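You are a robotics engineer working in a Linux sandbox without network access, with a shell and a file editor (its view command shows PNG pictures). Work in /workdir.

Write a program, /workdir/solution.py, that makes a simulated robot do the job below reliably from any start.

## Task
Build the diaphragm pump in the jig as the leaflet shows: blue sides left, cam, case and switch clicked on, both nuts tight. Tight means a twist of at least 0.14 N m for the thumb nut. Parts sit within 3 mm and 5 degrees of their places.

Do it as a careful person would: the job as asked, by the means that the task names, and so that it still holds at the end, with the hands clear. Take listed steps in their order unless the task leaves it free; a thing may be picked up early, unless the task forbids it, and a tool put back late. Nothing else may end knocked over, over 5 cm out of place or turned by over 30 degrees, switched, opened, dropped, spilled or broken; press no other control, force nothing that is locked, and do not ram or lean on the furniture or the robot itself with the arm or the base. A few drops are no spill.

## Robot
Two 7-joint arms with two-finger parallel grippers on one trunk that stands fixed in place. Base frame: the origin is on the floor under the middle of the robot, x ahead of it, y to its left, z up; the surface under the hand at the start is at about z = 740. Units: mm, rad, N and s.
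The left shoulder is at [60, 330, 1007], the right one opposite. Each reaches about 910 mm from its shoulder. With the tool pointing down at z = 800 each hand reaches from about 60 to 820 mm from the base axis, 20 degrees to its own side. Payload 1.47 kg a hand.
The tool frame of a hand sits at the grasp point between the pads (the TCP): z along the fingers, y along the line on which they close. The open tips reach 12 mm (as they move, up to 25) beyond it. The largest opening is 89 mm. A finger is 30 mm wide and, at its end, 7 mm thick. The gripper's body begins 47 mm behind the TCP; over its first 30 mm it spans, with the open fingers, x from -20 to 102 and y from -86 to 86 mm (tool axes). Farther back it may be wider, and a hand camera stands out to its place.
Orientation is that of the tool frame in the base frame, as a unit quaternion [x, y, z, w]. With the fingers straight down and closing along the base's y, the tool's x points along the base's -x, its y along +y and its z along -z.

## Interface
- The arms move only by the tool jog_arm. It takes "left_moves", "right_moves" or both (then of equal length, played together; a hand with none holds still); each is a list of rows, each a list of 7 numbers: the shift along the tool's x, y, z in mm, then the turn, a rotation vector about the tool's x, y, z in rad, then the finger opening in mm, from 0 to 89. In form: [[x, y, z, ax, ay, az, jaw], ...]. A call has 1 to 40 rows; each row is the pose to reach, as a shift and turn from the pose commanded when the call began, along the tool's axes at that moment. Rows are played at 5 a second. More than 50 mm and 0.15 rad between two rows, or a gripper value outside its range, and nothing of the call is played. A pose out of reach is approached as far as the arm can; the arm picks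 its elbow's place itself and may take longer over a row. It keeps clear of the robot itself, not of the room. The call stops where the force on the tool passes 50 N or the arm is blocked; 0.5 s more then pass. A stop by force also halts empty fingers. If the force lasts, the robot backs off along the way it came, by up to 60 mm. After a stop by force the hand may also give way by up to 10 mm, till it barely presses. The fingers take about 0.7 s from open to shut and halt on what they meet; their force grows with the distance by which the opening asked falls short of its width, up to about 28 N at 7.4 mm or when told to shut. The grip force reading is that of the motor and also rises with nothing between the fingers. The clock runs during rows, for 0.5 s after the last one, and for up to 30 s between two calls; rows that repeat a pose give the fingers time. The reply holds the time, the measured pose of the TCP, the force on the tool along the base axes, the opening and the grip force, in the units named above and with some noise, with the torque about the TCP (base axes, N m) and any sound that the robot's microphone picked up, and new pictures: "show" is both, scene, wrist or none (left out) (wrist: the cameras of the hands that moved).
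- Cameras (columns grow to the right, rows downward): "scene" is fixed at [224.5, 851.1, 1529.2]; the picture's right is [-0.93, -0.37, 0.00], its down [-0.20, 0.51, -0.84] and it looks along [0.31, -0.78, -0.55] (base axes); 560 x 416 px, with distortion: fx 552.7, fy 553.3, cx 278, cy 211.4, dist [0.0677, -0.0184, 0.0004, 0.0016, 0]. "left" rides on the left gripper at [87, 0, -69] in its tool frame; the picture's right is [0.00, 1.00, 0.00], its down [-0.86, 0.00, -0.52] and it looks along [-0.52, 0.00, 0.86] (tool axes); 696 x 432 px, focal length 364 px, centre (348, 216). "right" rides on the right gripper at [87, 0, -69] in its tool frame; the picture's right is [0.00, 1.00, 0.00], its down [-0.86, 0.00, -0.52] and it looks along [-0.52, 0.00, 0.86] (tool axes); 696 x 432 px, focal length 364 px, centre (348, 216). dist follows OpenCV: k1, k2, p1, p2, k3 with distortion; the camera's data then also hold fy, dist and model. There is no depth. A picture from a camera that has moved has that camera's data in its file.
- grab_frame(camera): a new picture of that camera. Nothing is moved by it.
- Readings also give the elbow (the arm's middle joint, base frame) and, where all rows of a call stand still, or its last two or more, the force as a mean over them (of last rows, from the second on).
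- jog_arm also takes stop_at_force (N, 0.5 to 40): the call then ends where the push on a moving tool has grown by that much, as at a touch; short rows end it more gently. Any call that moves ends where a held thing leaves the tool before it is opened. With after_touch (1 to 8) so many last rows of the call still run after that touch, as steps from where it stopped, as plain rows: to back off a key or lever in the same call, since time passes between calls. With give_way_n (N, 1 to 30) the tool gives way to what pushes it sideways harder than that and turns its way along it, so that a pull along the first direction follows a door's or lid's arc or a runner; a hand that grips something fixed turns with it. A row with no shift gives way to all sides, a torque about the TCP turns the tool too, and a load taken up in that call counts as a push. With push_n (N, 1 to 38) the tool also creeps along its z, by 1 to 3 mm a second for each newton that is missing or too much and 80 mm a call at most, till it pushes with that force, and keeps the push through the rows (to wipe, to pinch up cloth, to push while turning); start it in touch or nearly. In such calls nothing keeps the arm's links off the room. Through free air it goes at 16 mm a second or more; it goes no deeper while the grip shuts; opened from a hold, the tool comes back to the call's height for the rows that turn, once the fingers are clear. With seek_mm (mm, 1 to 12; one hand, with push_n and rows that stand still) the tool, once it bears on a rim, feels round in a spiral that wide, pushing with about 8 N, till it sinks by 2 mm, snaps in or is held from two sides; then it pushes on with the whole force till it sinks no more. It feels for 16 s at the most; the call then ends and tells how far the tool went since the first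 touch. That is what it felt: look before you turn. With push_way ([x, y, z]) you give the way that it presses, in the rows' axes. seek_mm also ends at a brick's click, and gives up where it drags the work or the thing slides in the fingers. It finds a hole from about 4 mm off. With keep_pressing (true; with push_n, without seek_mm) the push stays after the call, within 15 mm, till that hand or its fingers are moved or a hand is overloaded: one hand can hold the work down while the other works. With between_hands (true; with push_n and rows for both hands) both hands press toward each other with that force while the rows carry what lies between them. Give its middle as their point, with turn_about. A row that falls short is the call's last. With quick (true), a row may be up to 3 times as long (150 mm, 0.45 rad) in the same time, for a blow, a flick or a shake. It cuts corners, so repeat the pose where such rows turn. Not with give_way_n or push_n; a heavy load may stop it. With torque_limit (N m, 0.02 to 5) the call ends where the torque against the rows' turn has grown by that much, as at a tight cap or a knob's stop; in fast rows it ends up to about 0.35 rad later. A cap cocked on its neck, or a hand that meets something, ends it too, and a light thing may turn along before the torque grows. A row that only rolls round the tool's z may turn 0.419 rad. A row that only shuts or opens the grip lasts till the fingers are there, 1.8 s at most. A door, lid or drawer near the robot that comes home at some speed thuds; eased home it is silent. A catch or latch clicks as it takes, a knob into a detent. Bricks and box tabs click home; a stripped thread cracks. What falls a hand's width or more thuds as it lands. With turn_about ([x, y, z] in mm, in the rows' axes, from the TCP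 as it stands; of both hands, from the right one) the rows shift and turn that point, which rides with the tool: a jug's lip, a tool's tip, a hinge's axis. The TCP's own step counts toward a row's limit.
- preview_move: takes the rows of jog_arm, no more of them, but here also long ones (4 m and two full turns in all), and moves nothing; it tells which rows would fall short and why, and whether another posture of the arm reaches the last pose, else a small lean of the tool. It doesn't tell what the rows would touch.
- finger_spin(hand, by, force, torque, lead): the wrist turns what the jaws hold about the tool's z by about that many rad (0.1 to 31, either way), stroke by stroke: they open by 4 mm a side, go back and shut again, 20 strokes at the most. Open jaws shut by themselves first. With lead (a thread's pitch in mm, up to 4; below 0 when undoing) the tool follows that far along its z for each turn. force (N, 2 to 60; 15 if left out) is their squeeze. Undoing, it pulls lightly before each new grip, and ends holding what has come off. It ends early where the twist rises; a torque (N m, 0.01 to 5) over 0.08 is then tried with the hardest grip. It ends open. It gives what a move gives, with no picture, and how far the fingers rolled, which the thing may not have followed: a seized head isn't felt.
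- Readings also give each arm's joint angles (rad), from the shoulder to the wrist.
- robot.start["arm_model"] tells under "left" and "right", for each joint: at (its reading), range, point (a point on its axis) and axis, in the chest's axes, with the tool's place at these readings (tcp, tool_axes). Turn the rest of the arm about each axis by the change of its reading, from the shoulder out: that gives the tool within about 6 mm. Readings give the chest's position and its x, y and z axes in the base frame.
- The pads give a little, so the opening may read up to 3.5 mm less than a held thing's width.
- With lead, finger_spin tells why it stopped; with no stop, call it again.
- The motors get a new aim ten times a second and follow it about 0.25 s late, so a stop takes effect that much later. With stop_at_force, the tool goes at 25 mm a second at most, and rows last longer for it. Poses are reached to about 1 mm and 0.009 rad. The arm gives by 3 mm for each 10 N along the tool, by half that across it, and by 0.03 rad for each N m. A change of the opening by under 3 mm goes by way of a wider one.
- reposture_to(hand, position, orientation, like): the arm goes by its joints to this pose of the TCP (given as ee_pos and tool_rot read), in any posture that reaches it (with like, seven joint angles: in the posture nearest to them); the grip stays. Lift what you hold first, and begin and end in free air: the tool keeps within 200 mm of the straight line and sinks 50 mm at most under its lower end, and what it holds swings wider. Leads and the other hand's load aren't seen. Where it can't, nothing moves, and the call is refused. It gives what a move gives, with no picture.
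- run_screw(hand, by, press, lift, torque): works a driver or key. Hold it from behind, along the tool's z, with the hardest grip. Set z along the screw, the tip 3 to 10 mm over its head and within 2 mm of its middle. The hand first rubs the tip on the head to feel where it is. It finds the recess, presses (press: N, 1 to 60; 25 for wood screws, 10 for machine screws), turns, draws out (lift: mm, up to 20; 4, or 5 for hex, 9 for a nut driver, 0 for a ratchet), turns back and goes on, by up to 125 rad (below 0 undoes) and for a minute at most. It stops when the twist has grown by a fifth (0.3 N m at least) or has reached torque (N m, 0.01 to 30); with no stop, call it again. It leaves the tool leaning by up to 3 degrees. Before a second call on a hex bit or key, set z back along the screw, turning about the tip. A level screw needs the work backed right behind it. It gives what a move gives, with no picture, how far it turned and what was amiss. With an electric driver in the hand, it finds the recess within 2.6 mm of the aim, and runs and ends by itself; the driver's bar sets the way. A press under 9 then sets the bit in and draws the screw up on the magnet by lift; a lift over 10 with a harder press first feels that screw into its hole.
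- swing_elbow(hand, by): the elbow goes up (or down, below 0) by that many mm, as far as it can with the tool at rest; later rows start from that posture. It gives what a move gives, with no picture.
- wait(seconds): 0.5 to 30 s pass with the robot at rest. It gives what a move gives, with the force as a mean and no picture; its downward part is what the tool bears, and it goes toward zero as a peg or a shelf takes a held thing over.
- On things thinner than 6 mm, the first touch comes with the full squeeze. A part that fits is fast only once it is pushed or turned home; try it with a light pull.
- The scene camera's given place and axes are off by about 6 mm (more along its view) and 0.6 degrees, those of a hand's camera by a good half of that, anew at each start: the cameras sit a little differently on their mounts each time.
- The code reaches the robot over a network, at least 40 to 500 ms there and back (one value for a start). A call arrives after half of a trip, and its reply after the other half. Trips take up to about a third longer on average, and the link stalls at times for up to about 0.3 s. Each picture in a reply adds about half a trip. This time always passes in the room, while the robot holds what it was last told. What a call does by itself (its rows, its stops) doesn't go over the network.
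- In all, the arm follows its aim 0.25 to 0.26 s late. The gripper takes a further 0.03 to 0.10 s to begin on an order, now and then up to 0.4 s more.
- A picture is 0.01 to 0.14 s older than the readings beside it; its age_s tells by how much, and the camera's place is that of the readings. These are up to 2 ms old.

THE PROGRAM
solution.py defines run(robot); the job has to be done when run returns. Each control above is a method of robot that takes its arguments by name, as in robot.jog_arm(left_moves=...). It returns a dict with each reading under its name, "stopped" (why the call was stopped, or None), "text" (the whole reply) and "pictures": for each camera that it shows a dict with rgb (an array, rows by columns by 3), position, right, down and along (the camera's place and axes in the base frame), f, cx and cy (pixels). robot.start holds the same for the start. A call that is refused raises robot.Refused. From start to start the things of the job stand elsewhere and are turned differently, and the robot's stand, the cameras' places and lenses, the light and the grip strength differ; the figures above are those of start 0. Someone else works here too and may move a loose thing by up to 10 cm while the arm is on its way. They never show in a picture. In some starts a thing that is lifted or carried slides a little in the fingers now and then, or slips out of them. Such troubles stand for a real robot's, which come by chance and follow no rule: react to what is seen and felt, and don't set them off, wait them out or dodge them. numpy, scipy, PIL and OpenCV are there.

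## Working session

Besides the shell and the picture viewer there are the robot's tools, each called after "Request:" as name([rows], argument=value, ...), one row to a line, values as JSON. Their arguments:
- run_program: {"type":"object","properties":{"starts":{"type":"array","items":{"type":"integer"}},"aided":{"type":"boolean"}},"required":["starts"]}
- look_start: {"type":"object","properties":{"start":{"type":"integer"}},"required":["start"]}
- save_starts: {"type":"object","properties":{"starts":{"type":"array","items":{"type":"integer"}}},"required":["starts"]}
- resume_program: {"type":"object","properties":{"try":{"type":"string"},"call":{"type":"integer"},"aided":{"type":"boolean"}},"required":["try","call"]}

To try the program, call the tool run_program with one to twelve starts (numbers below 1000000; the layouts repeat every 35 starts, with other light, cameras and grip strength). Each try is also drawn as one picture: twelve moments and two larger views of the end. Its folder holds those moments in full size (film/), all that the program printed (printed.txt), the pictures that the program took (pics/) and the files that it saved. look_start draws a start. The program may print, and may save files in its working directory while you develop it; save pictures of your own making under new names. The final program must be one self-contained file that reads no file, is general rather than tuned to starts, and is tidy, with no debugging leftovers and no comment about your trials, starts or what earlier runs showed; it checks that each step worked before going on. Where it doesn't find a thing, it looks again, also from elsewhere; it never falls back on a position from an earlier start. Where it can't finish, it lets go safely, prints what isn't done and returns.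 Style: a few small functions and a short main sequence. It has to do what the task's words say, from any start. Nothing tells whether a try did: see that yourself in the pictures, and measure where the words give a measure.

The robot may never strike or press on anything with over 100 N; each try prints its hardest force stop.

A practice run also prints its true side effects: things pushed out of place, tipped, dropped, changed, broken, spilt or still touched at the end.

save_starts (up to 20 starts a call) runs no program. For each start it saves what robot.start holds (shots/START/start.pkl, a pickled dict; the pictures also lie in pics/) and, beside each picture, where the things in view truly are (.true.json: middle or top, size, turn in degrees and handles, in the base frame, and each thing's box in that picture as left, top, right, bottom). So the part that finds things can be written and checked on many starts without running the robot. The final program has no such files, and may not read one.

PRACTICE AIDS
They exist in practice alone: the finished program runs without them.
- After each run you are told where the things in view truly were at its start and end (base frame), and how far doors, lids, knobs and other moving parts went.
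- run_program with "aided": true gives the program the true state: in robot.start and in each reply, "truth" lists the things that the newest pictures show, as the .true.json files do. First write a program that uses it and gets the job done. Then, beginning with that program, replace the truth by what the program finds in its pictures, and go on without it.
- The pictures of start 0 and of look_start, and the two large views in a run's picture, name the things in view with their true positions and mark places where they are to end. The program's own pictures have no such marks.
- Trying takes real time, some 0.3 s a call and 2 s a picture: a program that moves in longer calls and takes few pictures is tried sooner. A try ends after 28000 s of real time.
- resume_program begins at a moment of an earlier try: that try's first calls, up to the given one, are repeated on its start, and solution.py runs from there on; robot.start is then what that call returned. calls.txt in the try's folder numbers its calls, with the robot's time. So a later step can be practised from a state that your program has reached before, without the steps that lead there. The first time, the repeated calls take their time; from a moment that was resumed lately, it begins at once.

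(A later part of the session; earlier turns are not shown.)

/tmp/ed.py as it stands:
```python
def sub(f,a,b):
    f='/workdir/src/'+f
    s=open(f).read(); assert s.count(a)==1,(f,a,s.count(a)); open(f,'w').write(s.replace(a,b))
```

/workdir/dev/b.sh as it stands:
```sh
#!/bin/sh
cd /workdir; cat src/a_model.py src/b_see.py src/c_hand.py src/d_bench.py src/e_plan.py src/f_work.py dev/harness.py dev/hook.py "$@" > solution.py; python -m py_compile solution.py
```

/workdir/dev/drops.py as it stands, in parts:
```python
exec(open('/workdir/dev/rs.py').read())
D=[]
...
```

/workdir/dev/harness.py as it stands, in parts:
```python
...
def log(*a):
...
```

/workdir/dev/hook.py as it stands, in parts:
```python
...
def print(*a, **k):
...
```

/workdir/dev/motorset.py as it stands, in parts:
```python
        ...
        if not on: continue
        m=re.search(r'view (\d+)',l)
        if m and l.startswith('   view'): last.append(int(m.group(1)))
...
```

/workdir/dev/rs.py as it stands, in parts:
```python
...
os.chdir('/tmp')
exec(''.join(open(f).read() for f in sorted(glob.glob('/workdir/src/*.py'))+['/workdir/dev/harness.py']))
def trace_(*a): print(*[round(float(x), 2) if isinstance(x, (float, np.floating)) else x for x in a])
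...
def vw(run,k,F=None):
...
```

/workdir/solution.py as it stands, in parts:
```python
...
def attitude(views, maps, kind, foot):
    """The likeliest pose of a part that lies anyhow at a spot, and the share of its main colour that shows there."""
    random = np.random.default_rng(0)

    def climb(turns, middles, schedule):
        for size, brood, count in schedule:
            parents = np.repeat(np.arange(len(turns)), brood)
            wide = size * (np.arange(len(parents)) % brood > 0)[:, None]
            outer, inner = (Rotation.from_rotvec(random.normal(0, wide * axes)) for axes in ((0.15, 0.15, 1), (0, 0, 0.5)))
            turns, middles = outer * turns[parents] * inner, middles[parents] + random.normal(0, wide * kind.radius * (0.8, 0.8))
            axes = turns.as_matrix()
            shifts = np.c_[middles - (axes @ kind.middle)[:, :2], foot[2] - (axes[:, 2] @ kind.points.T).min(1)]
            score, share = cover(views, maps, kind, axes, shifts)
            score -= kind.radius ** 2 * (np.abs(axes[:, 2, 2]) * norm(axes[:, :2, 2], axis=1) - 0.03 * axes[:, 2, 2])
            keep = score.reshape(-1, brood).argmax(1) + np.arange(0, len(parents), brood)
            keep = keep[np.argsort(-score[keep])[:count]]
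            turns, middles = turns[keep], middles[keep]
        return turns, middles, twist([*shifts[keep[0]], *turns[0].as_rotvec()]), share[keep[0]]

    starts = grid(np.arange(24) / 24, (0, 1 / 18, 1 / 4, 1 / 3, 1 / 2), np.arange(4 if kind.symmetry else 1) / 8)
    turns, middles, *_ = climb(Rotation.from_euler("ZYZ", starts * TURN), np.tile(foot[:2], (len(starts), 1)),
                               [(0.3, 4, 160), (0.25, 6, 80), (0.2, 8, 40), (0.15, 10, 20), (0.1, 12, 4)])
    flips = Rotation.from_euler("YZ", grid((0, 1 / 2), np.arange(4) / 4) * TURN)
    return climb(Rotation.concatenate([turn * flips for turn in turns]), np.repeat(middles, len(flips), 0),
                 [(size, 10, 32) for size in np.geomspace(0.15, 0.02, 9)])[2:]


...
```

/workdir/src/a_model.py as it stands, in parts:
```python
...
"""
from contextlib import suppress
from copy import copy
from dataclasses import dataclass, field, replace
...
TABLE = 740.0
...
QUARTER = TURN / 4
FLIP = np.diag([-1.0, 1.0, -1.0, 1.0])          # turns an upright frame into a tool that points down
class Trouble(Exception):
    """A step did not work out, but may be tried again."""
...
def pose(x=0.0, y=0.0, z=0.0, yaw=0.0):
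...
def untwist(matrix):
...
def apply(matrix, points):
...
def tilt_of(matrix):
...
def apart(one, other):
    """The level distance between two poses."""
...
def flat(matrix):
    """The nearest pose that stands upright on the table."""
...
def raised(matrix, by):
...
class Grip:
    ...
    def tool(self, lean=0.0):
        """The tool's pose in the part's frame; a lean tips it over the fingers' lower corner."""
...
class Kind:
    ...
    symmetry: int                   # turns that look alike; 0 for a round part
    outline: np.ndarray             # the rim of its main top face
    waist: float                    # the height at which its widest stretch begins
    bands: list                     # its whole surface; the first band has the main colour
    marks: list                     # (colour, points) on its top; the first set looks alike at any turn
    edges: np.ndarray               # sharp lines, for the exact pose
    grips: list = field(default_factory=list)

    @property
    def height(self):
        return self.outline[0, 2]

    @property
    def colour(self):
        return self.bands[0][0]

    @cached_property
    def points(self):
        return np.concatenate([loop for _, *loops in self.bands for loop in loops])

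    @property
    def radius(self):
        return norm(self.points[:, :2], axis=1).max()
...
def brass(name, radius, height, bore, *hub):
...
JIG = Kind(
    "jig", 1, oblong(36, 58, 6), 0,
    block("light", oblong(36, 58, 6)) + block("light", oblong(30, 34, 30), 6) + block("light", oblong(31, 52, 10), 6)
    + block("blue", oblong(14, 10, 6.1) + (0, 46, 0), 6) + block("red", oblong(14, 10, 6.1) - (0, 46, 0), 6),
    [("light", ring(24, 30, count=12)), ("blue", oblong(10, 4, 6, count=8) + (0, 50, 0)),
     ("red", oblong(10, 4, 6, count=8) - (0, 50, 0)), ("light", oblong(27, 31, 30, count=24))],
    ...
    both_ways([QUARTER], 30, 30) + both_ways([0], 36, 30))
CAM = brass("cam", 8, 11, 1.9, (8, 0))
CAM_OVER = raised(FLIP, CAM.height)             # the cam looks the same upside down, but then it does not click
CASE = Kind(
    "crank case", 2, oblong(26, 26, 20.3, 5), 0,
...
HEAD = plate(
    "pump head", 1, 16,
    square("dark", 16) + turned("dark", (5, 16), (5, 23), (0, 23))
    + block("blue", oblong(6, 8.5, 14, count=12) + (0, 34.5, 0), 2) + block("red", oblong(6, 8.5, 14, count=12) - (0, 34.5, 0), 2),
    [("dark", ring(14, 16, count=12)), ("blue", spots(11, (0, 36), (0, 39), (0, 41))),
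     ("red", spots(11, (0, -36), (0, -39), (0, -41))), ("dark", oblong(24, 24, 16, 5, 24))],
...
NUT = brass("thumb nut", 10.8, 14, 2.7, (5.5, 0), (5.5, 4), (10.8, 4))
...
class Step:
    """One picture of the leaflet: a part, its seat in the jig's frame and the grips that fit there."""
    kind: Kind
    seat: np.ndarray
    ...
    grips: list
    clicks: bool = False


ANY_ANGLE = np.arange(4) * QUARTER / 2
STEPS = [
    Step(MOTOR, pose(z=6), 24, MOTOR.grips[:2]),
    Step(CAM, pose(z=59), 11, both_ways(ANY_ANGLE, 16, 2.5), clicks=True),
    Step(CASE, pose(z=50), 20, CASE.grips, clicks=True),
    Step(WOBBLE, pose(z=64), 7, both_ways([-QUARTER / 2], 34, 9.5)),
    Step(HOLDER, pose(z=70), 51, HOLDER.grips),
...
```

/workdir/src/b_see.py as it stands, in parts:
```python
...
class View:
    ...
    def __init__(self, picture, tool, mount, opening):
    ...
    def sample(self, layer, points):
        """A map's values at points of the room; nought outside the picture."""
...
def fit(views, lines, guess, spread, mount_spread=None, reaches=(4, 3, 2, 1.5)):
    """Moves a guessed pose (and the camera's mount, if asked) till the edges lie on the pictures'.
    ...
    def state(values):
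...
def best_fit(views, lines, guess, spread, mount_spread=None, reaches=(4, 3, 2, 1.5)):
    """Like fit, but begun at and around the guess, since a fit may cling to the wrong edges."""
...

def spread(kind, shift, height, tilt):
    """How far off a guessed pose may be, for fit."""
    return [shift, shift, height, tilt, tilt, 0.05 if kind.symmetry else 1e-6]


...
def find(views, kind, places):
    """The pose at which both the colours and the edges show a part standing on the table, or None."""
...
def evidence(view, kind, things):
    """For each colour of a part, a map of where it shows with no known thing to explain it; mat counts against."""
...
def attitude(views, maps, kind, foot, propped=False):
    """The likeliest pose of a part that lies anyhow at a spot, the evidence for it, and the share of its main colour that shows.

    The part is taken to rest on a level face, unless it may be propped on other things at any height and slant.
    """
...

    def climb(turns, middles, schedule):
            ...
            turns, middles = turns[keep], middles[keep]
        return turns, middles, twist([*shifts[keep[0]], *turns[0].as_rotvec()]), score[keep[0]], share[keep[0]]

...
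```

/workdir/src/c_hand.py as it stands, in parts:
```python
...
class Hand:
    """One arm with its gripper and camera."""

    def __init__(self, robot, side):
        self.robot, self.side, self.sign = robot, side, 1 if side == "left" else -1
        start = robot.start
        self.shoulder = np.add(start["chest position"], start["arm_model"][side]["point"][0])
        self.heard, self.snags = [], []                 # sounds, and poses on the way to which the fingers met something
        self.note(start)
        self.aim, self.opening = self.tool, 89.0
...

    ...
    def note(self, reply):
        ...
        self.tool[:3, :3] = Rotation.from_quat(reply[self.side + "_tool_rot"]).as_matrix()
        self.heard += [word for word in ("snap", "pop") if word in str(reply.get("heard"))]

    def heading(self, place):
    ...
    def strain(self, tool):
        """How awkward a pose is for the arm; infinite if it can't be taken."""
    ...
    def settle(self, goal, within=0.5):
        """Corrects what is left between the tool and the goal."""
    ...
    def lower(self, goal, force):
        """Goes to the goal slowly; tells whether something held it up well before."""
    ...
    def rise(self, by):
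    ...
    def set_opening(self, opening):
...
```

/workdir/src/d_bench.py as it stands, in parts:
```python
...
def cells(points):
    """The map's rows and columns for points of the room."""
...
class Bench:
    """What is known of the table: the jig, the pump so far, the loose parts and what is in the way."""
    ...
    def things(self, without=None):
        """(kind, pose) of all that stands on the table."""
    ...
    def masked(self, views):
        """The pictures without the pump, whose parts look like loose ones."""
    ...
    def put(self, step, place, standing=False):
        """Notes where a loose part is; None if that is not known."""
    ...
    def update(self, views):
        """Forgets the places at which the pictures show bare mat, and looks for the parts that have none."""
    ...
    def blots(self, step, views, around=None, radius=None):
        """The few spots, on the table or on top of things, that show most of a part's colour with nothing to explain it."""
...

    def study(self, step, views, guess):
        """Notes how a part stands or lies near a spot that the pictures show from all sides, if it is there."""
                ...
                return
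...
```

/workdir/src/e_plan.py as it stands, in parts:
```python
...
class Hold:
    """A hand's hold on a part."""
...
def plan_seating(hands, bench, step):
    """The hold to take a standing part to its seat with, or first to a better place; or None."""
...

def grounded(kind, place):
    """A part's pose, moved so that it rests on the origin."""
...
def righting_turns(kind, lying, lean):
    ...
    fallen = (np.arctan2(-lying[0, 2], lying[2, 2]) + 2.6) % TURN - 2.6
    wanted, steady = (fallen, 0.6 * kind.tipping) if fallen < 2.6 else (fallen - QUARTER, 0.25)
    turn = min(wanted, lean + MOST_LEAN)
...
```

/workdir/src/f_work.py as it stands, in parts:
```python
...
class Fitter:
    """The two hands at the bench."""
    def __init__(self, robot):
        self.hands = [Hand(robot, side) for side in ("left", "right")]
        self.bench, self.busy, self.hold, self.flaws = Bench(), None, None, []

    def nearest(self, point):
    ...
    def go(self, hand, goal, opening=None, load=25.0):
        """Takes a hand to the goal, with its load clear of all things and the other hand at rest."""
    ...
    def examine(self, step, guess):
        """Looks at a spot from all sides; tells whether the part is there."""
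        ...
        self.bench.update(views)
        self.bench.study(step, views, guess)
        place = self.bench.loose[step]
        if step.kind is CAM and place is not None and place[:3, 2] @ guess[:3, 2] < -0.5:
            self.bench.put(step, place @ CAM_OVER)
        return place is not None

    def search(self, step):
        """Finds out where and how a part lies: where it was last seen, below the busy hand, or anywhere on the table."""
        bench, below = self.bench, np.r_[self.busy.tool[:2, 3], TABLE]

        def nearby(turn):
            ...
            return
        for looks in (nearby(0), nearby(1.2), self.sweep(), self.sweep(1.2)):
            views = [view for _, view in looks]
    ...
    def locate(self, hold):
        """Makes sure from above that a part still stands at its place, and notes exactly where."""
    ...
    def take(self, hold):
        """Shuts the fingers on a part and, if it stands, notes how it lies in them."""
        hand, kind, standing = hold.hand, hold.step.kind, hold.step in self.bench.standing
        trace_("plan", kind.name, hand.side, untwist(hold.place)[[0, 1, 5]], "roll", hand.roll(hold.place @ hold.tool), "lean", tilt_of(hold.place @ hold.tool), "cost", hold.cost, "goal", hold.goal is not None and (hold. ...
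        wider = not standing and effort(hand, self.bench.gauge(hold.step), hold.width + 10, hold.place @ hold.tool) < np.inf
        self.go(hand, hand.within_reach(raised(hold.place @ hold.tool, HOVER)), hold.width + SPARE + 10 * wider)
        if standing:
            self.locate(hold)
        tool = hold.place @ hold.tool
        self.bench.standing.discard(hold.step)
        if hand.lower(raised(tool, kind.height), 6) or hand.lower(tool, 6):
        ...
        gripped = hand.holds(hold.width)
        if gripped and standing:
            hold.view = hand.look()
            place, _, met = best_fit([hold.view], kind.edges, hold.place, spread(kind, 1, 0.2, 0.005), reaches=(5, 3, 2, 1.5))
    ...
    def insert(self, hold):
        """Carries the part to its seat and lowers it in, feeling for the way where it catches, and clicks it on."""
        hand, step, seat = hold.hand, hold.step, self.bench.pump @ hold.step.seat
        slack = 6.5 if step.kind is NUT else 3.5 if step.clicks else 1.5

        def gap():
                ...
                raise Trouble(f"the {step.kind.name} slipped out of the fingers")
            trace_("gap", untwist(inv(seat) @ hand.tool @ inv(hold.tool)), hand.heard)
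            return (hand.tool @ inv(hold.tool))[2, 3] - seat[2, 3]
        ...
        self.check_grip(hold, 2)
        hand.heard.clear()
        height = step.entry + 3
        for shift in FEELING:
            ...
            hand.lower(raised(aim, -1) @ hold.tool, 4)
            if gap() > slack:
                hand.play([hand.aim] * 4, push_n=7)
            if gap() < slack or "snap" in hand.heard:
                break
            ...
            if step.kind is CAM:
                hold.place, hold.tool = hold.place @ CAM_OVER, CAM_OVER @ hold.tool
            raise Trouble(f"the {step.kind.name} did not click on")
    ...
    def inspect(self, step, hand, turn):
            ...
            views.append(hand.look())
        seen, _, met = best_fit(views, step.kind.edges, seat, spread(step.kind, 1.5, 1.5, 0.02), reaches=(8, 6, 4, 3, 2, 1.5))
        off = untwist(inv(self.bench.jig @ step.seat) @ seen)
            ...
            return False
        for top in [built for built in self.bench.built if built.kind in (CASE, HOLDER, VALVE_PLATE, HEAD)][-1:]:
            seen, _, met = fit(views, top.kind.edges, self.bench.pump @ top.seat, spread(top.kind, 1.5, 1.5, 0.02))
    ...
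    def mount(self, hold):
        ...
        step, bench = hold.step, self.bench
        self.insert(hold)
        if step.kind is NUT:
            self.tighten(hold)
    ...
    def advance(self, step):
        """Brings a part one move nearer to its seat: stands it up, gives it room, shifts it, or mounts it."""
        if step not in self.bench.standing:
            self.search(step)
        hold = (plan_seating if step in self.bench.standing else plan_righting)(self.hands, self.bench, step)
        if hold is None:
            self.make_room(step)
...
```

```bash
cd /workdir; export OMP_NUM_THREADS=1 OPENBLAS_NUM_THREADS=1; cp /tmp/ed.py dev/ed.py; cp /tmp/b.py dev/fallen_eval.py
cat > /tmp/c.py <<'E'
exec(open('/workdir/dev/drops.py').read())
def tl(P): return np.degrees(np.arccos(np.clip(P[2,2],-1,1)))
def trace_(*a): pass
for i,r in enumerate(D):
    if i%2!=int(sys.argv[1]): continue
    if r['last']['tilt']==0 and i not in (25,28,2,38,75,79): continue
    F=state(r['run'],f"drop{r['step']}");B=F.bench;st=STEPS[r['step']];k=st.kind;B.standing=set();B.dead_ends=[];B.loose[st]=None
    V=[vw(r['run'],j) for j in r['views']][1:];c=np.array(r['last']['centre'])
    bl=B.blots(st,V,pose(*c[:2],TABLE),50)
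    if not bl: print(i,'noblot');continue
    gap=min(apart(bl[0],p)-kk.radius-k.radius for kk,p in B.things(st))
    maps=[evidence(v,k,B.things()) for v in V];out=[]
    P,sc,sh=attitude(V,maps,k,bl[0][:3,3],True);t=time.time()
    Q,_,met=best_fit(B.masked(V),k.edges,P,spread(k,3,3,.1),reaches=(12,8,6,4,3,2,1.5))
    for P in (P,Q):
        e=apply(P,(0,0,k.points[:,2].max()/2))-c
        out.append(f"t{tl(P):4.0f} e{norm(e[:2]):4.1f} z{e[2]:5.1f}")
    print(f"{i:2d} {k.name[:6]:6s} {r['last']['tilt']:3d} z{c[2]:.0f} gap{gap:4.0f} | {out[0]} | {out[1]} | met {met:.2f} {time.time()-t:.1f}s",flush=True)
E
(python /tmp/c.py 0 > /tmp/c0.txt 2>&1 &  python /tmp/c.py 1 > /tmp/c1.txt 2>&1; wait); cat /tmp/c0.txt /tmp/c1.txt | sort -n
```

```text
 2 cam      0 z745 gap  28 | t  12 e 0.8 z  2.2 | t   8 e 1.1 z  0.5 | met 0.62 0.6s
 3 motor   90 z758 gap  94 | t  90 e 0.5 z  0.1 | t  75 e 4.1 z -2.7 | met 0.16 0.7s
 4 crank   95 z764 gap  39 | t  94 e 0.7 z  1.6 | t  96 e 0.6 z  0.1 | met 0.31 0.8s
 6 blue i  90 z747 gap  39 | t  90 e 0.3 z  0.3 | t  80 e 0.5 z  0.9 | met 0.54 0.5s
 9 thumb  180 z747 gap  18 | t 173 e 0.5 z  1.2 | t 176 e 1.2 z  9.6 | met 0.47 0.4s
10 red ou  90 z747 gap  57 | t  94 e 0.1 z  0.5 | t  88 e 0.9 z  1.6 | met 0.60 0.6s
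11 red ou  90 z747 gap  55 | t  90 e 0.5 z  0.3 | t  82 e 0.4 z  2.3 | met 0.82 0.5s
12 motor   90 z758 gap  54 | t  91 e 0.7 z  0.4 | t  90 e 0.2 z -0.3 | met 0.32 0.7s
13 cam    180 z746 gap  87 | t   8 e 0.2 z  0.5 | t   1 e 0.2 z -0.9 | met 0.86 0.5s
15 thumb   90 z751 gap  25 | t  92 e 0.3 z  0.1 | t  92 e 0.4 z -0.8 | met 0.52 0.7s
16 wobble 180 z748 gap  21 | t 179 e 0.6 z  0.9 | t 180 e 0.4 z  8.8 | met 0.86 0.6s
18 noblot
20 thumb  180 z747 gap  22 | t 177 e 0.9 z  0.6 | t 178 e 0.9 z  9.5 | met 0.53 0.4s
21 red ou  90 z747 gap  75 | t  92 e 0.6 z  0.2 | t  89 e 0.5 z  0.7 | met 0.65 0.4s
23 blue i  90 z747 gap  25 | t  95 e 0.5 z  0.6 | t  97 e 1.7 z  3.0 | met 0.62 0.5s
24 pressu  90 z751 gap   2 | t  90 e 0.4 z  0.1 | t  83 e 1.9 z  0.3 | met 0.78 0.5s
25 valve    0 z746 gap -11 | t   5 e 0.2 z  2.2 | t   0 e 0.6 z  0.9 | met 0.83 0.9s
26 motor   90 z758 gap  61 | t  92 e 1.2 z  0.7 | t  92 e 1.5 z  0.1 | met 0.25 0.7s
28 thumb    0 z747 gap  42 | t  29 e 1.3 z  1.8 | t   2 e 0.4 z -0.5 | met 0.58 0.4s
30 crank   95 z764 gap  93 | t  96 e 1.2 z  1.2 | t  96 e 0.4 z  0.5 | met 0.50 0.9s
32 red ou  90 z747 gap  -4 | t  89 e 0.3 z  0.2 | t  74 e 1.3 z -0.0 | met 0.44 0.3s
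33 crank  123 z761 gap  90 | t 119 e 2.3 z  2.1 | t 120 e 1.8 z -0.5 | met 0.29 0.8s
35 cam     90 z747 gap  50 | t  84 e 0.7 z  1.5 | t  88 e 0.2 z -0.5 | met 0.44 0.4s
36 thumb  180 z747 gap  42 | t 180 e 0.6 z  0.4 | t 179 e 0.6 z  9.5 | met 0.62 0.4s
37 pressu  90 z751 gap  12 | t  90 e 0.6 z  0.0 | t  80 e 0.7 z  1.7 | met 0.61 0.4s
38 blue i   0 z748 gap  78 | t   2 e 0.4 z  0.3 | t   2 e 0.7 z -0.1 | met 0.83 0.5s
40 diaphr 159 z758 gap -30 | t 170 e 1.5 z -3.1 | t 162 e 4.3 z 11.7 | met 0.28 0.7s
42 red ou  90 z747 gap  36 | t  89 e 0.4 z  0.2 | t  77 e 1.4 z  1.5 | met 0.50 0.5s
44 valve   19 z754 gap -28 | t   7 e 1.6 z -2.7 | t  19 e 0.4 z  0.5 | met 0.78 0.9s
45 pressu  90 z751 gap 146 | t  88 e 0.4 z  0.4 | t  74 e 2.0 z  0.7 | met 0.53 0.4s
47 crank   95 z764 gap   6 | t  92 e 2.2 z  1.8 | t  84 e 4.9 z  3.9 | met 0.27 0.5s
48 cam    180 z746 gap  33 | t  10 e 0.9 z  1.0 | t   3 e 0.6 z -0.4 | met 0.87 0.6s
50 red ou  90 z747 gap  27 | t  90 e 0.5 z  0.0 | t  73 e 1.3 z -0.2 | met 0.67 0.4s
52 blue i  90 z747 gap  44 | t  96 e 0.4 z  0.8 | t 102 e 4.0 z  4.6 | met 0.53 0.3s
53 wobble 180 z748 gap  12 | t 177 e 0.1 z  1.6 | t 180 e 0.3 z  9.0 | met 0.91 0.4s
54 pressu  90 z751 gap  17 | t  90 e 0.4 z  0.0 | t  99 e 1.2 z  5.0 | met 0.71 0.4s
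57 motor   90 z758 gap  23 | t  90 e 0.4 z -0.0 | t  97 e 2.2 z  0.1 | met 0.40 0.7s
59 thumb  180 z747 gap  74 | t 175 e 0.8 z  0.9 | t 177 e 0.2 z  8.1 | met 0.53 0.4s
60 motor   90 z755 gap  15 | t  90 e 0.6 z  3.0 | t  99 e 1.1 z  1.7 | met 0.30 0.6s
66 blue i  90 z747 gap  31 | t  89 e 0.3 z  0.1 | t  83 e 0.2 z  1.5 | met 0.60 0.6s
67 valve   30 z760 gap -26 | t  12 e 3.2 z -6.1 | t  29 e 0.8 z -1.5 | met 0.64 0.7s
68 pressu  90 z751 gap  35 | t  90 e 0.8 z  0.1 | t  80 e 1.7 z  1.4 | met 0.62 0.3s
69 thumb  180 z747 gap  64 | t 177 e 1.1 z  0.6 | t 179 e 0.2 z  9.9 | met 0.52 0.4s
71 thumb   90 z751 gap  53 | t  91 e 0.4 z -0.2 | t  82 e 1.1 z -1.3 | met 0.38 0.6s
74 motor   90 z758 gap 114 | t  92 e 1.0 z  0.6 | t  90 e 0.3 z -0.3 | met 0.36 0.6s
75 pump h   0 z751 gap   8 | t   3 e 1.2 z  2.0 | t   0 e 0.5 z  0.2 | met 0.80 0.5s
77 crank   95 z764 gap   3 | t  94 e 0.8 z  1.1 | t  87 e 4.4 z  2.4 | met 0.34 0.5s
79 wobble   0 z748 gap  12 | t   1 e 0.3 z  0.7 | t   1 e 0.6 z  0.4 | met 0.85 0.5s
```

```bash
cd /workdir; export OMP_NUM_THREADS=1 OPENBLAS_NUM_THREADS=1
cat > /tmp/d.py <<'E'
exec(open('/workdir/dev/rs.py').read())
import re
for run in sorted(os.path.basename(d) for d in glob.glob('runs/033_*'))[int(sys.argv[1])::2]:
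    L=open(f'runs/{run}/log.txt').read().split('\n');last=[];k=-1;res=[]
    for l in L:
        m=re.match(r'   view (\d+)',l)
        if m: last=(last+[int(m[1])])[-2:]
        m=re.match(r'== saved step(\d+)',l)
        if m and int(m[1])>0:
            k=int(m[1]);F=state(run,f'step{k}');B=F.bench;V=[vw(run,j) for j in last]
            for tag,st in (('P',STEPS[k-1]),('A',STEPS[k])):
                seen,_,met=best_fit(V,st.kind.edges,B.pump@st.seat,spread(st.kind,1.5,1.5,.02),reaches=(8,6,4,3,2,1.5))
                off=untwist(inv(B.jig@st.seat)@seen)
                col=np.prod([np.mean([v.sample(v.colours[c],apply(seen,p)).mean() for v in V]) for c,p in st.kind.marks])
                print(tag,STEPS.index(st),run[-3:],f"{met:.2f} {norm(off[:2]):.1f} {off[2]:.1f} {norm(off[3:]):.2f} {col:.2f}",flush=True)
E
(python /tmp/d.py 0 > /tmp/c0.txt 2>&1 &  python /tmp/d.py 1 > /tmp/c1.txt 2>&1; wait); cat /tmp/c0.txt /tmp/c1.txt | python -c "
import sys,collections
d=collections.defaultdict(list)
for l in sys.stdin:
    a=l.split()
    if len(a)!=8: print(l);continue
    d[int(a[1]),a[0]].append(list(map(float,a[3:])))
for k in sorted(d):
    v=d[k];print(k,'met',min(x[0] for x in v),max(x[0] for x in v),'col',min(x[4] for x in v),max(x[4] for x in v),'in tol',[x[0] for x in v if x[1]<2.8 and -3.5<x[2]<6.5 and x[3]<.08] if k[1]=='A' else '')
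"
```

```text
(0, 'P') met 0.33 0.66 col 0.83 0.97 in tol 
(1, 'A') met 0.16 0.34 col 0.0 0.0 in tol [0.21, 0.16, 0.21, 0.18, 0.31, 0.34, 0.2]
(1, 'P') met 0.49 0.65 col 1.0 1.0 in tol 
(2, 'A') met 0.09 0.18 col 0.0 0.0 in tol [0.09, 0.12]
(2, 'P') met 0.6 0.81 col 0.29 0.77 in tol 
(3, 'A') met 0.26 0.39 col 0.0 0.0 in tol []
(3, 'P') met 0.5 0.82 col 0.32 0.66 in tol 
(4, 'A') met 0.09 0.53 col 0.0 0.0 in tol []
(4, 'P') met 0.44 0.75 col 0.82 0.98 in tol 
(5, 'A') met 0.14 0.38 col 0.0 0.0 in tol [0.19, 0.22]
(5, 'P') met 0.48 0.79 col 0.64 0.91 in tol 
(6, 'A') met 0.21 0.54 col 0.0 0.44 in tol [0.21, 0.4, 0.27, 0.29]
(6, 'P') met 0.62 0.98 col 0.93 0.99 in tol 
(7, 'A') met 0.21 0.4 col 0.18 0.44 in tol [0.4, 0.33, 0.38, 0.33, 0.23, 0.35, 0.38, 0.33, 0.38]
(7, 'P') met 0.65 0.98 col 0.95 0.99 in tol 
(8, 'A') met 0.12 0.19 col 0.0 0.0 in tol [0.15, 0.15, 0.17, 0.12, 0.16, 0.14, 0.19, 0.17, 0.13]
(8, 'P') met 0.54 0.72 col 0.62 0.93 in tol 
(9, 'A') met 0.07 0.22 col 0.0 0.0 in tol [0.07, 0.1]
(9, 'P') met 0.54 0.77 col 1.0 1.0 in tol 
(10, 'A') met 0.11 0.22 col 0.0 0.0 in tol [0.2, 0.11]
(10, 'P') met 0.55 0.79 col 0.72 1.0 in tol 
(11, 'A') met 0.1 0.35 col 0.0 0.0 in tol [0.15, 0.21, 0.21, 0.12, 0.35]
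```

```bash
cd /workdir; export OMP_NUM_THREADS=1 OPENBLAS_NUM_THREADS=1; cat > /tmp/e2.py <<'E'
import sys;sys.path.insert(0,'/workdir/dev')
from ed import sub
# model
sub('a_model.py','''CAM_OVER = raised(FLIP, CAM.height)             # the cam looks the same upside down, but then it does not click
''','')
sub('a_model.py','''CAM = brass("cam", 8, 11, 1.9, (8, 0))
''','''CAM = brass("cam", 8, 11, 1.9, (8, 0))          # it looks the same upside down, but then it does not click
''')
sub('a_model.py','''    @property
    def tipping(self):''','''    @property
    def over(self):
        """Turns a pose of the part upside down where it is."""
        return raised(FLIP, self.height)

    @property
    def tipping(self):''')
sub('a_model.py','''    clicks: bool = False

''','''    clicks: bool = False

    @property
    def proud(self):
        """How far over its seat the part may come to rest before it is fastened."""
        return 6.5 if self.kind is NUT else 3.5 if self.clicks else 1.5

''')
# hand
sub('c_hand.py','''    def __init__(self, robot, side):
        self.robot, self.side, self.sign = robot, side, 1 if side == "left" else -1
''','''    def __init__(self, robot, side, sounds):
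        self.robot, self.side, self.sign = robot, side, 1 if side == "left" else -1
''')
sub('c_hand.py','''        self.heard, self.snags = [], []                 # sounds, and poses on the way to which the fingers met something
''','''        self.sounds = sounds                            # what has been heard; both hands add to it
        self.snags = []                                 # poses on the way to which the fingers met something
''')
sub('c_hand.py','''        self.heard += [word for word in ("snap", "pop") if word in str(reply.get("heard"))]
''','''        self.sounds.update(re.findall(r"\\w+", str(reply.get("heard"))))
''')
sub('a_model.py','''from contextlib import suppress
''','''import re
from contextlib import suppress
''')
# bench
s=open('/workdir/src/d_bench.py').read()
sub('d_bench.py',s[s.index('    def study('):],'''    def crowded(self, step, place):
        """Whether other things stand near enough to prop or hide a part at this place."""
        return any(apart(place, other) < kind.radius + step.kind.radius + 5 for kind, other in self.things(step))

    def in_seat(self, step, place):
        off = untwist(inv(self.jig @ step.seat) @ place)
        return norm(off[:2]) < 2.8 and -3.5 < off[2] < step.proud + 0.7 and norm(off[3:]) < 0.08

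    def seated(self, step, views):
        """The pose at which the pictures show a part in its seat, or None."""
        kind = step.kind
        seen, _, met = best_fit(views, kind.edges, self.pump @ step.seat, doubt(kind, 1.5, 1.5, 0.02), reaches=(8, 6, 4, 3, 2, 1.5))
        trace_("inspect", untwist(inv(self.jig @ step.seat) @ seen) * (1, 1, 1, 1e2, 1e2, 1e2), met)
        return seen if met > (0.28 if kind.symmetry else 0.42) and self.in_seat(step, seen) else None

    def fallen(self, step, views, blot):
        """The pose of a part that lies anyhow at a blot of its colour, or None."""
        kind = step.kind
        propped = kind.radius > 15 and self.crowded(step, blot)
        place, share = attitude(views, [evidence(view, kind, self.things(step)) for view in views], kind, blot[:3, 3], propped)
        trace_("study fallen", place[:3, 3], place[:3, 2], share, propped)
        if propped and place[2, 2] > 0.3:
            exact, _, met = best_fit(views, kind.edges, place, doubt(kind, 3, 3, 0.1), reaches=(12, 8, 6, 4, 3, 2, 1.5))
            trace_("study exact", exact[:3, 3], exact[:3, 2], met)
            if met > 0.5:
                return exact
        return place if share > 0 and self.slopes[cells(apply(place, kind.middle))] == 0 else None

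    def study(self, step, views, guess):
        """The pose of a part near a spot that the pictures show from all sides, or None; and whether it stands on the table."""
        kind, masked = step.kind, self.masked(views)
        seated = self.seated(step, views) if apart(guess, self.jig) < JIG.radius else None
        if seated is not None:
            return seated, False
        upright = self.find(step, masked, guess, 110)
        if upright is not None:
            upright, _, met = best_fit(masked, kind.edges, upright, doubt(kind, 1.5, 0.1, 0.001), reaches=(3, 2, 1.5))
            trace_("study upright", untwist(upright), met)
            if met > 0.42:
                return flat(upright), True
        blots = self.blots(step, views, guess, 50)
        place = self.fallen(step, views, blots[0]) if blots else None
        if place is not None and place[2, 2] > 0.99:
            if upright is not None and norm((place - upright)[:3, 3]) < 3:
                return flat(upright), True
            if upright is None and not self.crowded(step, place):       # its top would have shown
                return place @ kind.over, False
        return place, False
''')
sub('b_see.py','''    """The likeliest pose of a part that lies anyhow at a spot, the evidence for it, and the share of its main colour that shows.
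''','''    """The likeliest pose of a part that lies anyhow at a spot, and the share of its main colour that shows there.
''')
sub('b_see.py','score[keep[0]], share[keep[0]]','share[keep[0]]')
sub('b_see.py','def spread(kind','def doubt(kind')
sub('b_see.py','"""How far off a guessed pose may be, for fit."""','"""The spread of a part\'s guessed pose, for fit."""')
import re
for f in ('b_see.py','f_work.py'):
    p='/workdir/src/'+f;s=open(p).read();open(p,'w').write(re.sub(r'\bspread\(','doubt(',s))
# plan
sub('e_plan.py','(fallen - QUARTER, 0.25)','(fallen - QUARTER, 0.12)')
# work
sub('f_work.py','''        self.hands = [Hand(robot, side) for side in ("left", "right")]
        self.bench, self.busy, self.hold, self.flaws = Bench(), None, None, []
''','''        self.bench, self.sounds, self.flaws = Bench(), set(), []
        self.hands = [Hand(robot, side, self.sounds) for side in ("left", "right")]
        self.busy = self.hold = None                    # the hand that is not at rest, and what it holds
''')
sub('f_work.py','''        self.bench.study(step, views, guess)
        place = self.bench.loose[step]
        if step.kind is CAM and place is not None and place[:3, 2] @ guess[:3, 2] < -0.5:
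            self.bench.put(step, place @ CAM_OVER)
        return place is not None
''','''        place, standing = self.bench.study(step, views, guess)
        if place is not None and place[:3, 2] @ guess[:3, 2] < -0.5:
            if step.kind is CAM or step.kind is HEAD and tilt_of(place) > 1:     # its two ends are easily mistaken
                place, standing = place @ step.kind.over, False
        self.bench.put(step, place, standing)
        return place is not None
''')
sub('f_work.py','''        """Finds out where and how a part lies: where it was last seen, below the busy hand, or anywhere on the table."""
        bench, below = self.bench, np.r_[self.busy.tool[:2, 3], TABLE]
''','''        """Finds out where and how a part lies: where it was last seen, below the busy hand, or anywhere on the table."""
        bench, below, seat = self.bench, np.r_[self.busy.tool[:2, 3], TABLE], self.bench.pump @ step.seat
''')
sub('f_work.py','''        for looks in (nearby(0)''','''        if apart(pose(*below), seat) < JIG.radius and self.examine(step, seat):
            return
        for looks in (nearby(0)''')
sub('f_work.py','''        """Shuts the fingers on a part and, if it stands, notes how it lies in them."""
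''','''        """Shuts the fingers on a part and, if it is upright, notes how it lies in them."""
''')
sub('f_work.py','''        if standing:
            self.locate(hold)
''','''        if standing:
            self.locate(hold)
            self.sounds.clear()
''')
sub('f_work.py','''        if gripped and standing:
''','''        if gripped and upright:
''')
sub('f_work.py','''        hand, kind, standing = hold.hand, hold.step.kind, hold.step in self.bench.standing
''','''        hand, kind = hold.hand, hold.step.kind
        standing, upright = hold.step in self.bench.standing, self.bench.upright(hold.step)
''')
sub('d_bench.py','''    def seated(self''','''    def upright(self, step):
        """Whether a loose part stands on the table or has dropped into its seat."""
        return step in self.standing or self.in_seat(step, self.loose[step])

    def seated(self''')
sub('f_work.py','''        slack = 6.5 if step.kind is NUT else 3.5 if step.clicks else 1.5
''','')
sub('f_work.py','''        hand.heard.clear()
''','')
sub('f_work.py','gap() > slack','gap() > step.proud')
sub('f_work.py','gap() < slack','gap() < step.proud')
p='/workdir/src/f_work.py';s=open(p).read();open(p,'w').write(s.replace('hand.heard','self.sounds'))
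sub('f_work.py','hold.place @ CAM_OVER, CAM_OVER @ hold.tool','hold.place @ CAM.over, CAM.over @ hold.tool')
s=open(p).read()
a=s[s.index('        seen, _, met = best_fit(views, step.kind.edges, seat'):s.index('        for top in [built')]
sub('f_work.py',a,'''        if self.bench.seated(step, views) is None:
            return False
''')
sub('f_work.py','''        self.insert(hold)
        if step.kind is NUT''','''        if "snap" not in self.sounds:
            self.insert(hold)
        if step.kind is NUT''')
sub('f_work.py','(plan_seating if step in self.bench.standing else plan_righting)','(plan_seating if self.bench.upright(step) else plan_righting)')
E
python /tmp/e2.py && sh dev/b.sh
for s in $(seq 0 11); do :; done
python - <<'E'
import glob,re,collections
d=collections.defaultdict(list)
for f in glob.glob('/workdir/runs/03[2-4]_*/log.txt'):
    k=None
    for l in open(f):
        m=re.match(r'== saved step(\d+)',l)
        if m:k=int(m[1])
        m=re.match(r'\[\d+\] inspect .* ([\d.]+)$',l)
        if m:d[k].append(float(m[1]))
for k in sorted(d):print(k,len(d[k]),sorted(d[k])[:6])
E
cat > /tmp/t3.py <<'E'
exec(open('/workdir/dev/rs.py').read())
for run,k,ks,g in (('034_start47',8,(140,141,142,143),(576,26,740.)),('034_start43',4,(87,88,89,90),(592,132,740.)),('034_start53',4,(80,81),None),('034_start45',2,(88,89,90,91),None),('034_start51',4,(84,85,86,87),(606,108,740)),('034_start46',8,(114,115,116,117),(463,-126,740))):
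    F=state(run,f'step{k}');B=F.bench;st=STEPS[k];B.put(st,None);print(run)
    V=[vw(run,j) for j in ks];P,s=B.study(st,V,pose(*g) if g else B.pump@st.seat)
    if P is None: print('  none');continue
    B.put(st,P,s);print('  ->',P[:3,3],P[:3,2],s,B.upright(st))
    h=(plan_seating if B.upright(st) else plan_righting)(F.hands,B,st);print('  ',h and (h.hand.side,round(h.cost,1),h.width,round(tilt_of(h.place@h.tool),2),h.goal is not None and (h.goal[:3,3],h.goal[2,2])))
for run in ('033_start100','033_start101','033_start104'):
  for k,st in enumerate(STEPS):
    F=state(run,f'step{k}');B=F.bench;B.put(st,raised(B.pump@st.seat,st.proud-1.5))
    h=plan_seating(F.hands,B,st);print(k,B.upright(st),h and (h.hand.side,round(h.cost,1),h.goal is not None),end='; ')
  print()
E
python /tmp/t3.py
```

```text
0 36 [0.33, 0.37, 0.38, 0.42, 0.44, 0.46]
1 34 [0.43, 0.48, 0.49, 0.49, 0.5, 0.5]
2 33 [0.57, 0.59, 0.6, 0.61, 0.62, 0.66]
3 33 [0.52, 0.6, 0.62, 0.64, 0.65, 0.65]
4 31 [0.45, 0.53, 0.56, 0.56, 0.58, 0.58]
5 31 [0.5, 0.51, 0.52, 0.59, 0.61, 0.62]
6 31 [0.67, 0.75, 0.75, 0.75, 0.77, 0.77]
7 31 [0.56, 0.58, 0.65, 0.67, 0.69, 0.71]
8 29 [0.47, 0.51, 0.53, 0.53, 0.54, 0.54]
9 29 [0.54, 0.54, 0.56, 0.58, 0.6, 0.62]
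10 27 [0.51, 0.55, 0.55, 0.58, 0.6, 0.6]
11 28 [0.6, 0.62, 0.69, 0.71, 0.73, 0.73]
034_start47
inspect [-1.49  0.76  0.71 -0.1   7.83 -3.48] 0.24
blot [576.  26. 740.] 0.34
study fallen [572.74  22.44 758.28] [0.08 0.43 0.9 ] 0.57 True
study exact [573.2   22.31 759.6 ] [-0.17  0.56  0.81] 0.71
  -> [573.2   22.31 759.6 ] [-0.17  0.56  0.81] False False
   ('right', np.float64(6.7), 66, np.float64(0.2), (array([369.98,  75.27, 740.  ]), np.float64(0.9999999999999999)))
034_start43
blot [592. 132. 740.] 0.13
study fallen [611.28 142.11 756.22] [-0.61  0.07  0.79] 0.18 True
study exact [610.87 142.28 755.52] [-0.61  0.06  0.79] 0.55
  -> [610.87 142.28 755.52] [-0.61  0.06  0.79] False False
   ('left', np.float64(7.4), 52, np.float64(0.2), (array([380.01, -34.84, 740.  ]), np.float64(0.9999999999999991)))
034_start53
inspect [-2.87  3.1   3.48 -2.49 -2.14  6.93] 0.22
blot [560. -80. 740.] 0.12
blot [614. -74. 821.] 0.11
study fallen [567.84 -60.88 790.32] [-0.54 -0.84  0.1 ] 0.2 True
  -> [567.84 -60.88 790.32] [-0.54 -0.84  0.1 ] False False
   ('right', np.float64(34.3), 21, np.float64(0.0), (array([ 392.05, -121.27,  771.93]), np.float64(0.10273212155713418)))
034_start45
inspect [-0.12  0.16  1.21 -0.15  0.03  1.51] 0.78
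  -> [609.97 125.15 791.21] [0. 0. 1.] False True
   ('left', np.float64(0.6), 52, np.float64(0.0), False)
034_start51
blot [606. 108. 740.] 0.36
study fallen [605.57 108.25 740.04] [ 0. -0.  1.] 0.56 False
  -> [605.58 108.24 754.04] [-0.  0. -1.] False False
   ('left', np.float64(7.7), 52, np.float64(0.45), (array([373.35,  -2.64, 766.29]), np.float64(-0.021008934907778942)))
034_start46
blot [ 478. -128.  740.] 0.16
study fallen [ 466.71 -129.67  783.12] [-0.83  0.56 -0.01] 0.1 False
  -> [ 466.71 -129.67  783.12] [-0.83  0.56 -0.01] False False
   ('right', np.float64(5.1), 53, np.float64(0.0), (array([377.25, 132.73, 757.94]), np.float64(0.8889015310750167)))
0 True ('left', np.float64(2.7), False); 1 True ('left', np.float64(4.0), False); 2 True ('left', np.float64(0.9), False); 3 True ('left', np.float64(6.1), False); 4 True ('left', np.float64(8.2), False); 5 True ('left', np.float64(8.2), False); 6 True ('left', np.float64(8.2), False); 7 True ('left', np.float64(8.1), False); 8 True ('left', np.float64(8.2), False); 9 True ('left', np.float64(0.9), False); 10 True ('left', np.float64(1.7), False); 11 True ('left', np.float64(2.1), False); 
0 True ('left', np.float64(2.4), False); 1 True ('left', np.float64(3.7), False); 2 True ('left', np.float64(0.6), False); 3 True ('left', np.float64(5.8), False); 4 True ('left', np.float64(7.8), False); 5 True ('left', np.float64(7.8), False); 6 True ('left', np.float64(7.9), False); 7 True ('left', np.float64(7.8), False); 8 True ('left', np.float64(7.8), False); 9 True ('left', np.float64(0.7), False); 10 True ('left', np.float64(0.8), False); 11 True ('left', np.float64(2.7), False); 
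0 True ('left', np.float64(2.5), False); 1 True ('left', np.float64(3.9), False); 2 True ('left', np.float64(0.8), False); 3 True ('left', np.float64(6.0), False); 4 True ('left', np.float64(8.0), False); 5 True ('left', np.float64(8.0), False); 6 True ('left', np.float64(8.0), False); 7 True None; 8 True ('left', np.float64(8.0), False); 9 True ('left', np.float64(0.8), False); 10 True ('left', np.float64(1.2), False); 11 True ('left', np.float64(1.9), False); 
```

```bash
cd /workdir; export OMP_NUM_THREADS=1 OPENBLAS_NUM_THREADS=1; cat > /tmp/e3.py <<'E'
import sys;sys.path.insert(0,'/workdir/dev')
from ed import sub
sub('d_bench.py','''    def upright(self, step):
        """Whether a loose part stands on the table or has dropped into its seat."""
        return step in self.standing or self.in_seat(step, self.loose[step])

''','')
sub('e_plan.py','''def grounded(kind''','''def plan_reseating(hands, bench, step):
    """The hold on a part that has dropped into its seat."""
    place = bench.loose[step]
    hand, grip = min(product(hands, step.grips), key=lambda pair: pair[0].strain(place @ pair[1].tool()))
    return Hold(hand, step, grip.width, grip.tool(), place, 0)


def grounded(kind''')
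sub('f_work.py','''        hand, kind = hold.hand, hold.step.kind
        standing, upright = hold.step in self.bench.standing, self.bench.upright(hold.step)
''','''        hand, kind, standing = hold.hand, hold.step.kind, hold.step in self.bench.standing
''')
sub('f_work.py','if gripped and upright:','if gripped and (standing or hold.goal is None):')
sub('f_work.py','''        if step not in self.bench.standing:
            self.search(step)
        hold = (plan_seating if self.bench.upright(step) else plan_righting)(self.hands, self.bench, step)
''','''        bench = self.bench
        if step not in bench.standing:
            self.search(step)
        plan = plan_seating if step in bench.standing else plan_reseating if bench.in_seat(step, bench.loose[step]) else plan_righting
        hold = plan(self.hands, bench, step)
''')
E
python /tmp/e3.py
cat > dev/x_seat.py <<'E'

# ---- dev only: let go of parts over or in their seats, to exercise the recovery
_dropped, _rng = set(), []
_insert = Fitter.insert
def _insert2(self, hold):
    if not _rng: _rng.append(np.random.default_rng(int(abs(hold.hand.robot.start['left_ee_pos'][0] * 10))))
    if hold.step not in _dropped:
        _dropped.add(hold.step)
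        if _rng[0].random() < 0.6:
            hand, step = hold.hand, hold.step; seat = self.bench.pump @ step.seat
            self.go(hand, raised(seat, step.entry + 5) @ hold.tool, load=hold.tool[2, 3])
            h = _rng[0].uniform(0.3, 1) * (step.entry + 5)
            hand.settle(raised(seat, step.entry + 4) @ hold.tool); hand.lower(raised(seat, h) @ hold.tool, 3)
            log('FORCED DROP over seat', h, (hand.tool @ inv(hold.tool))[2, 3] - seat[2, 3])
            hand.set_opening(hold.width + 6); hand.rise(75); hand.set_opening(hold.width - 12)
            raise Trouble('forced')
    _insert(self, hold)
Fitter.insert = _insert2
E
sh dev/b.sh dev/x_seat.py
```

```text
(no output)
```

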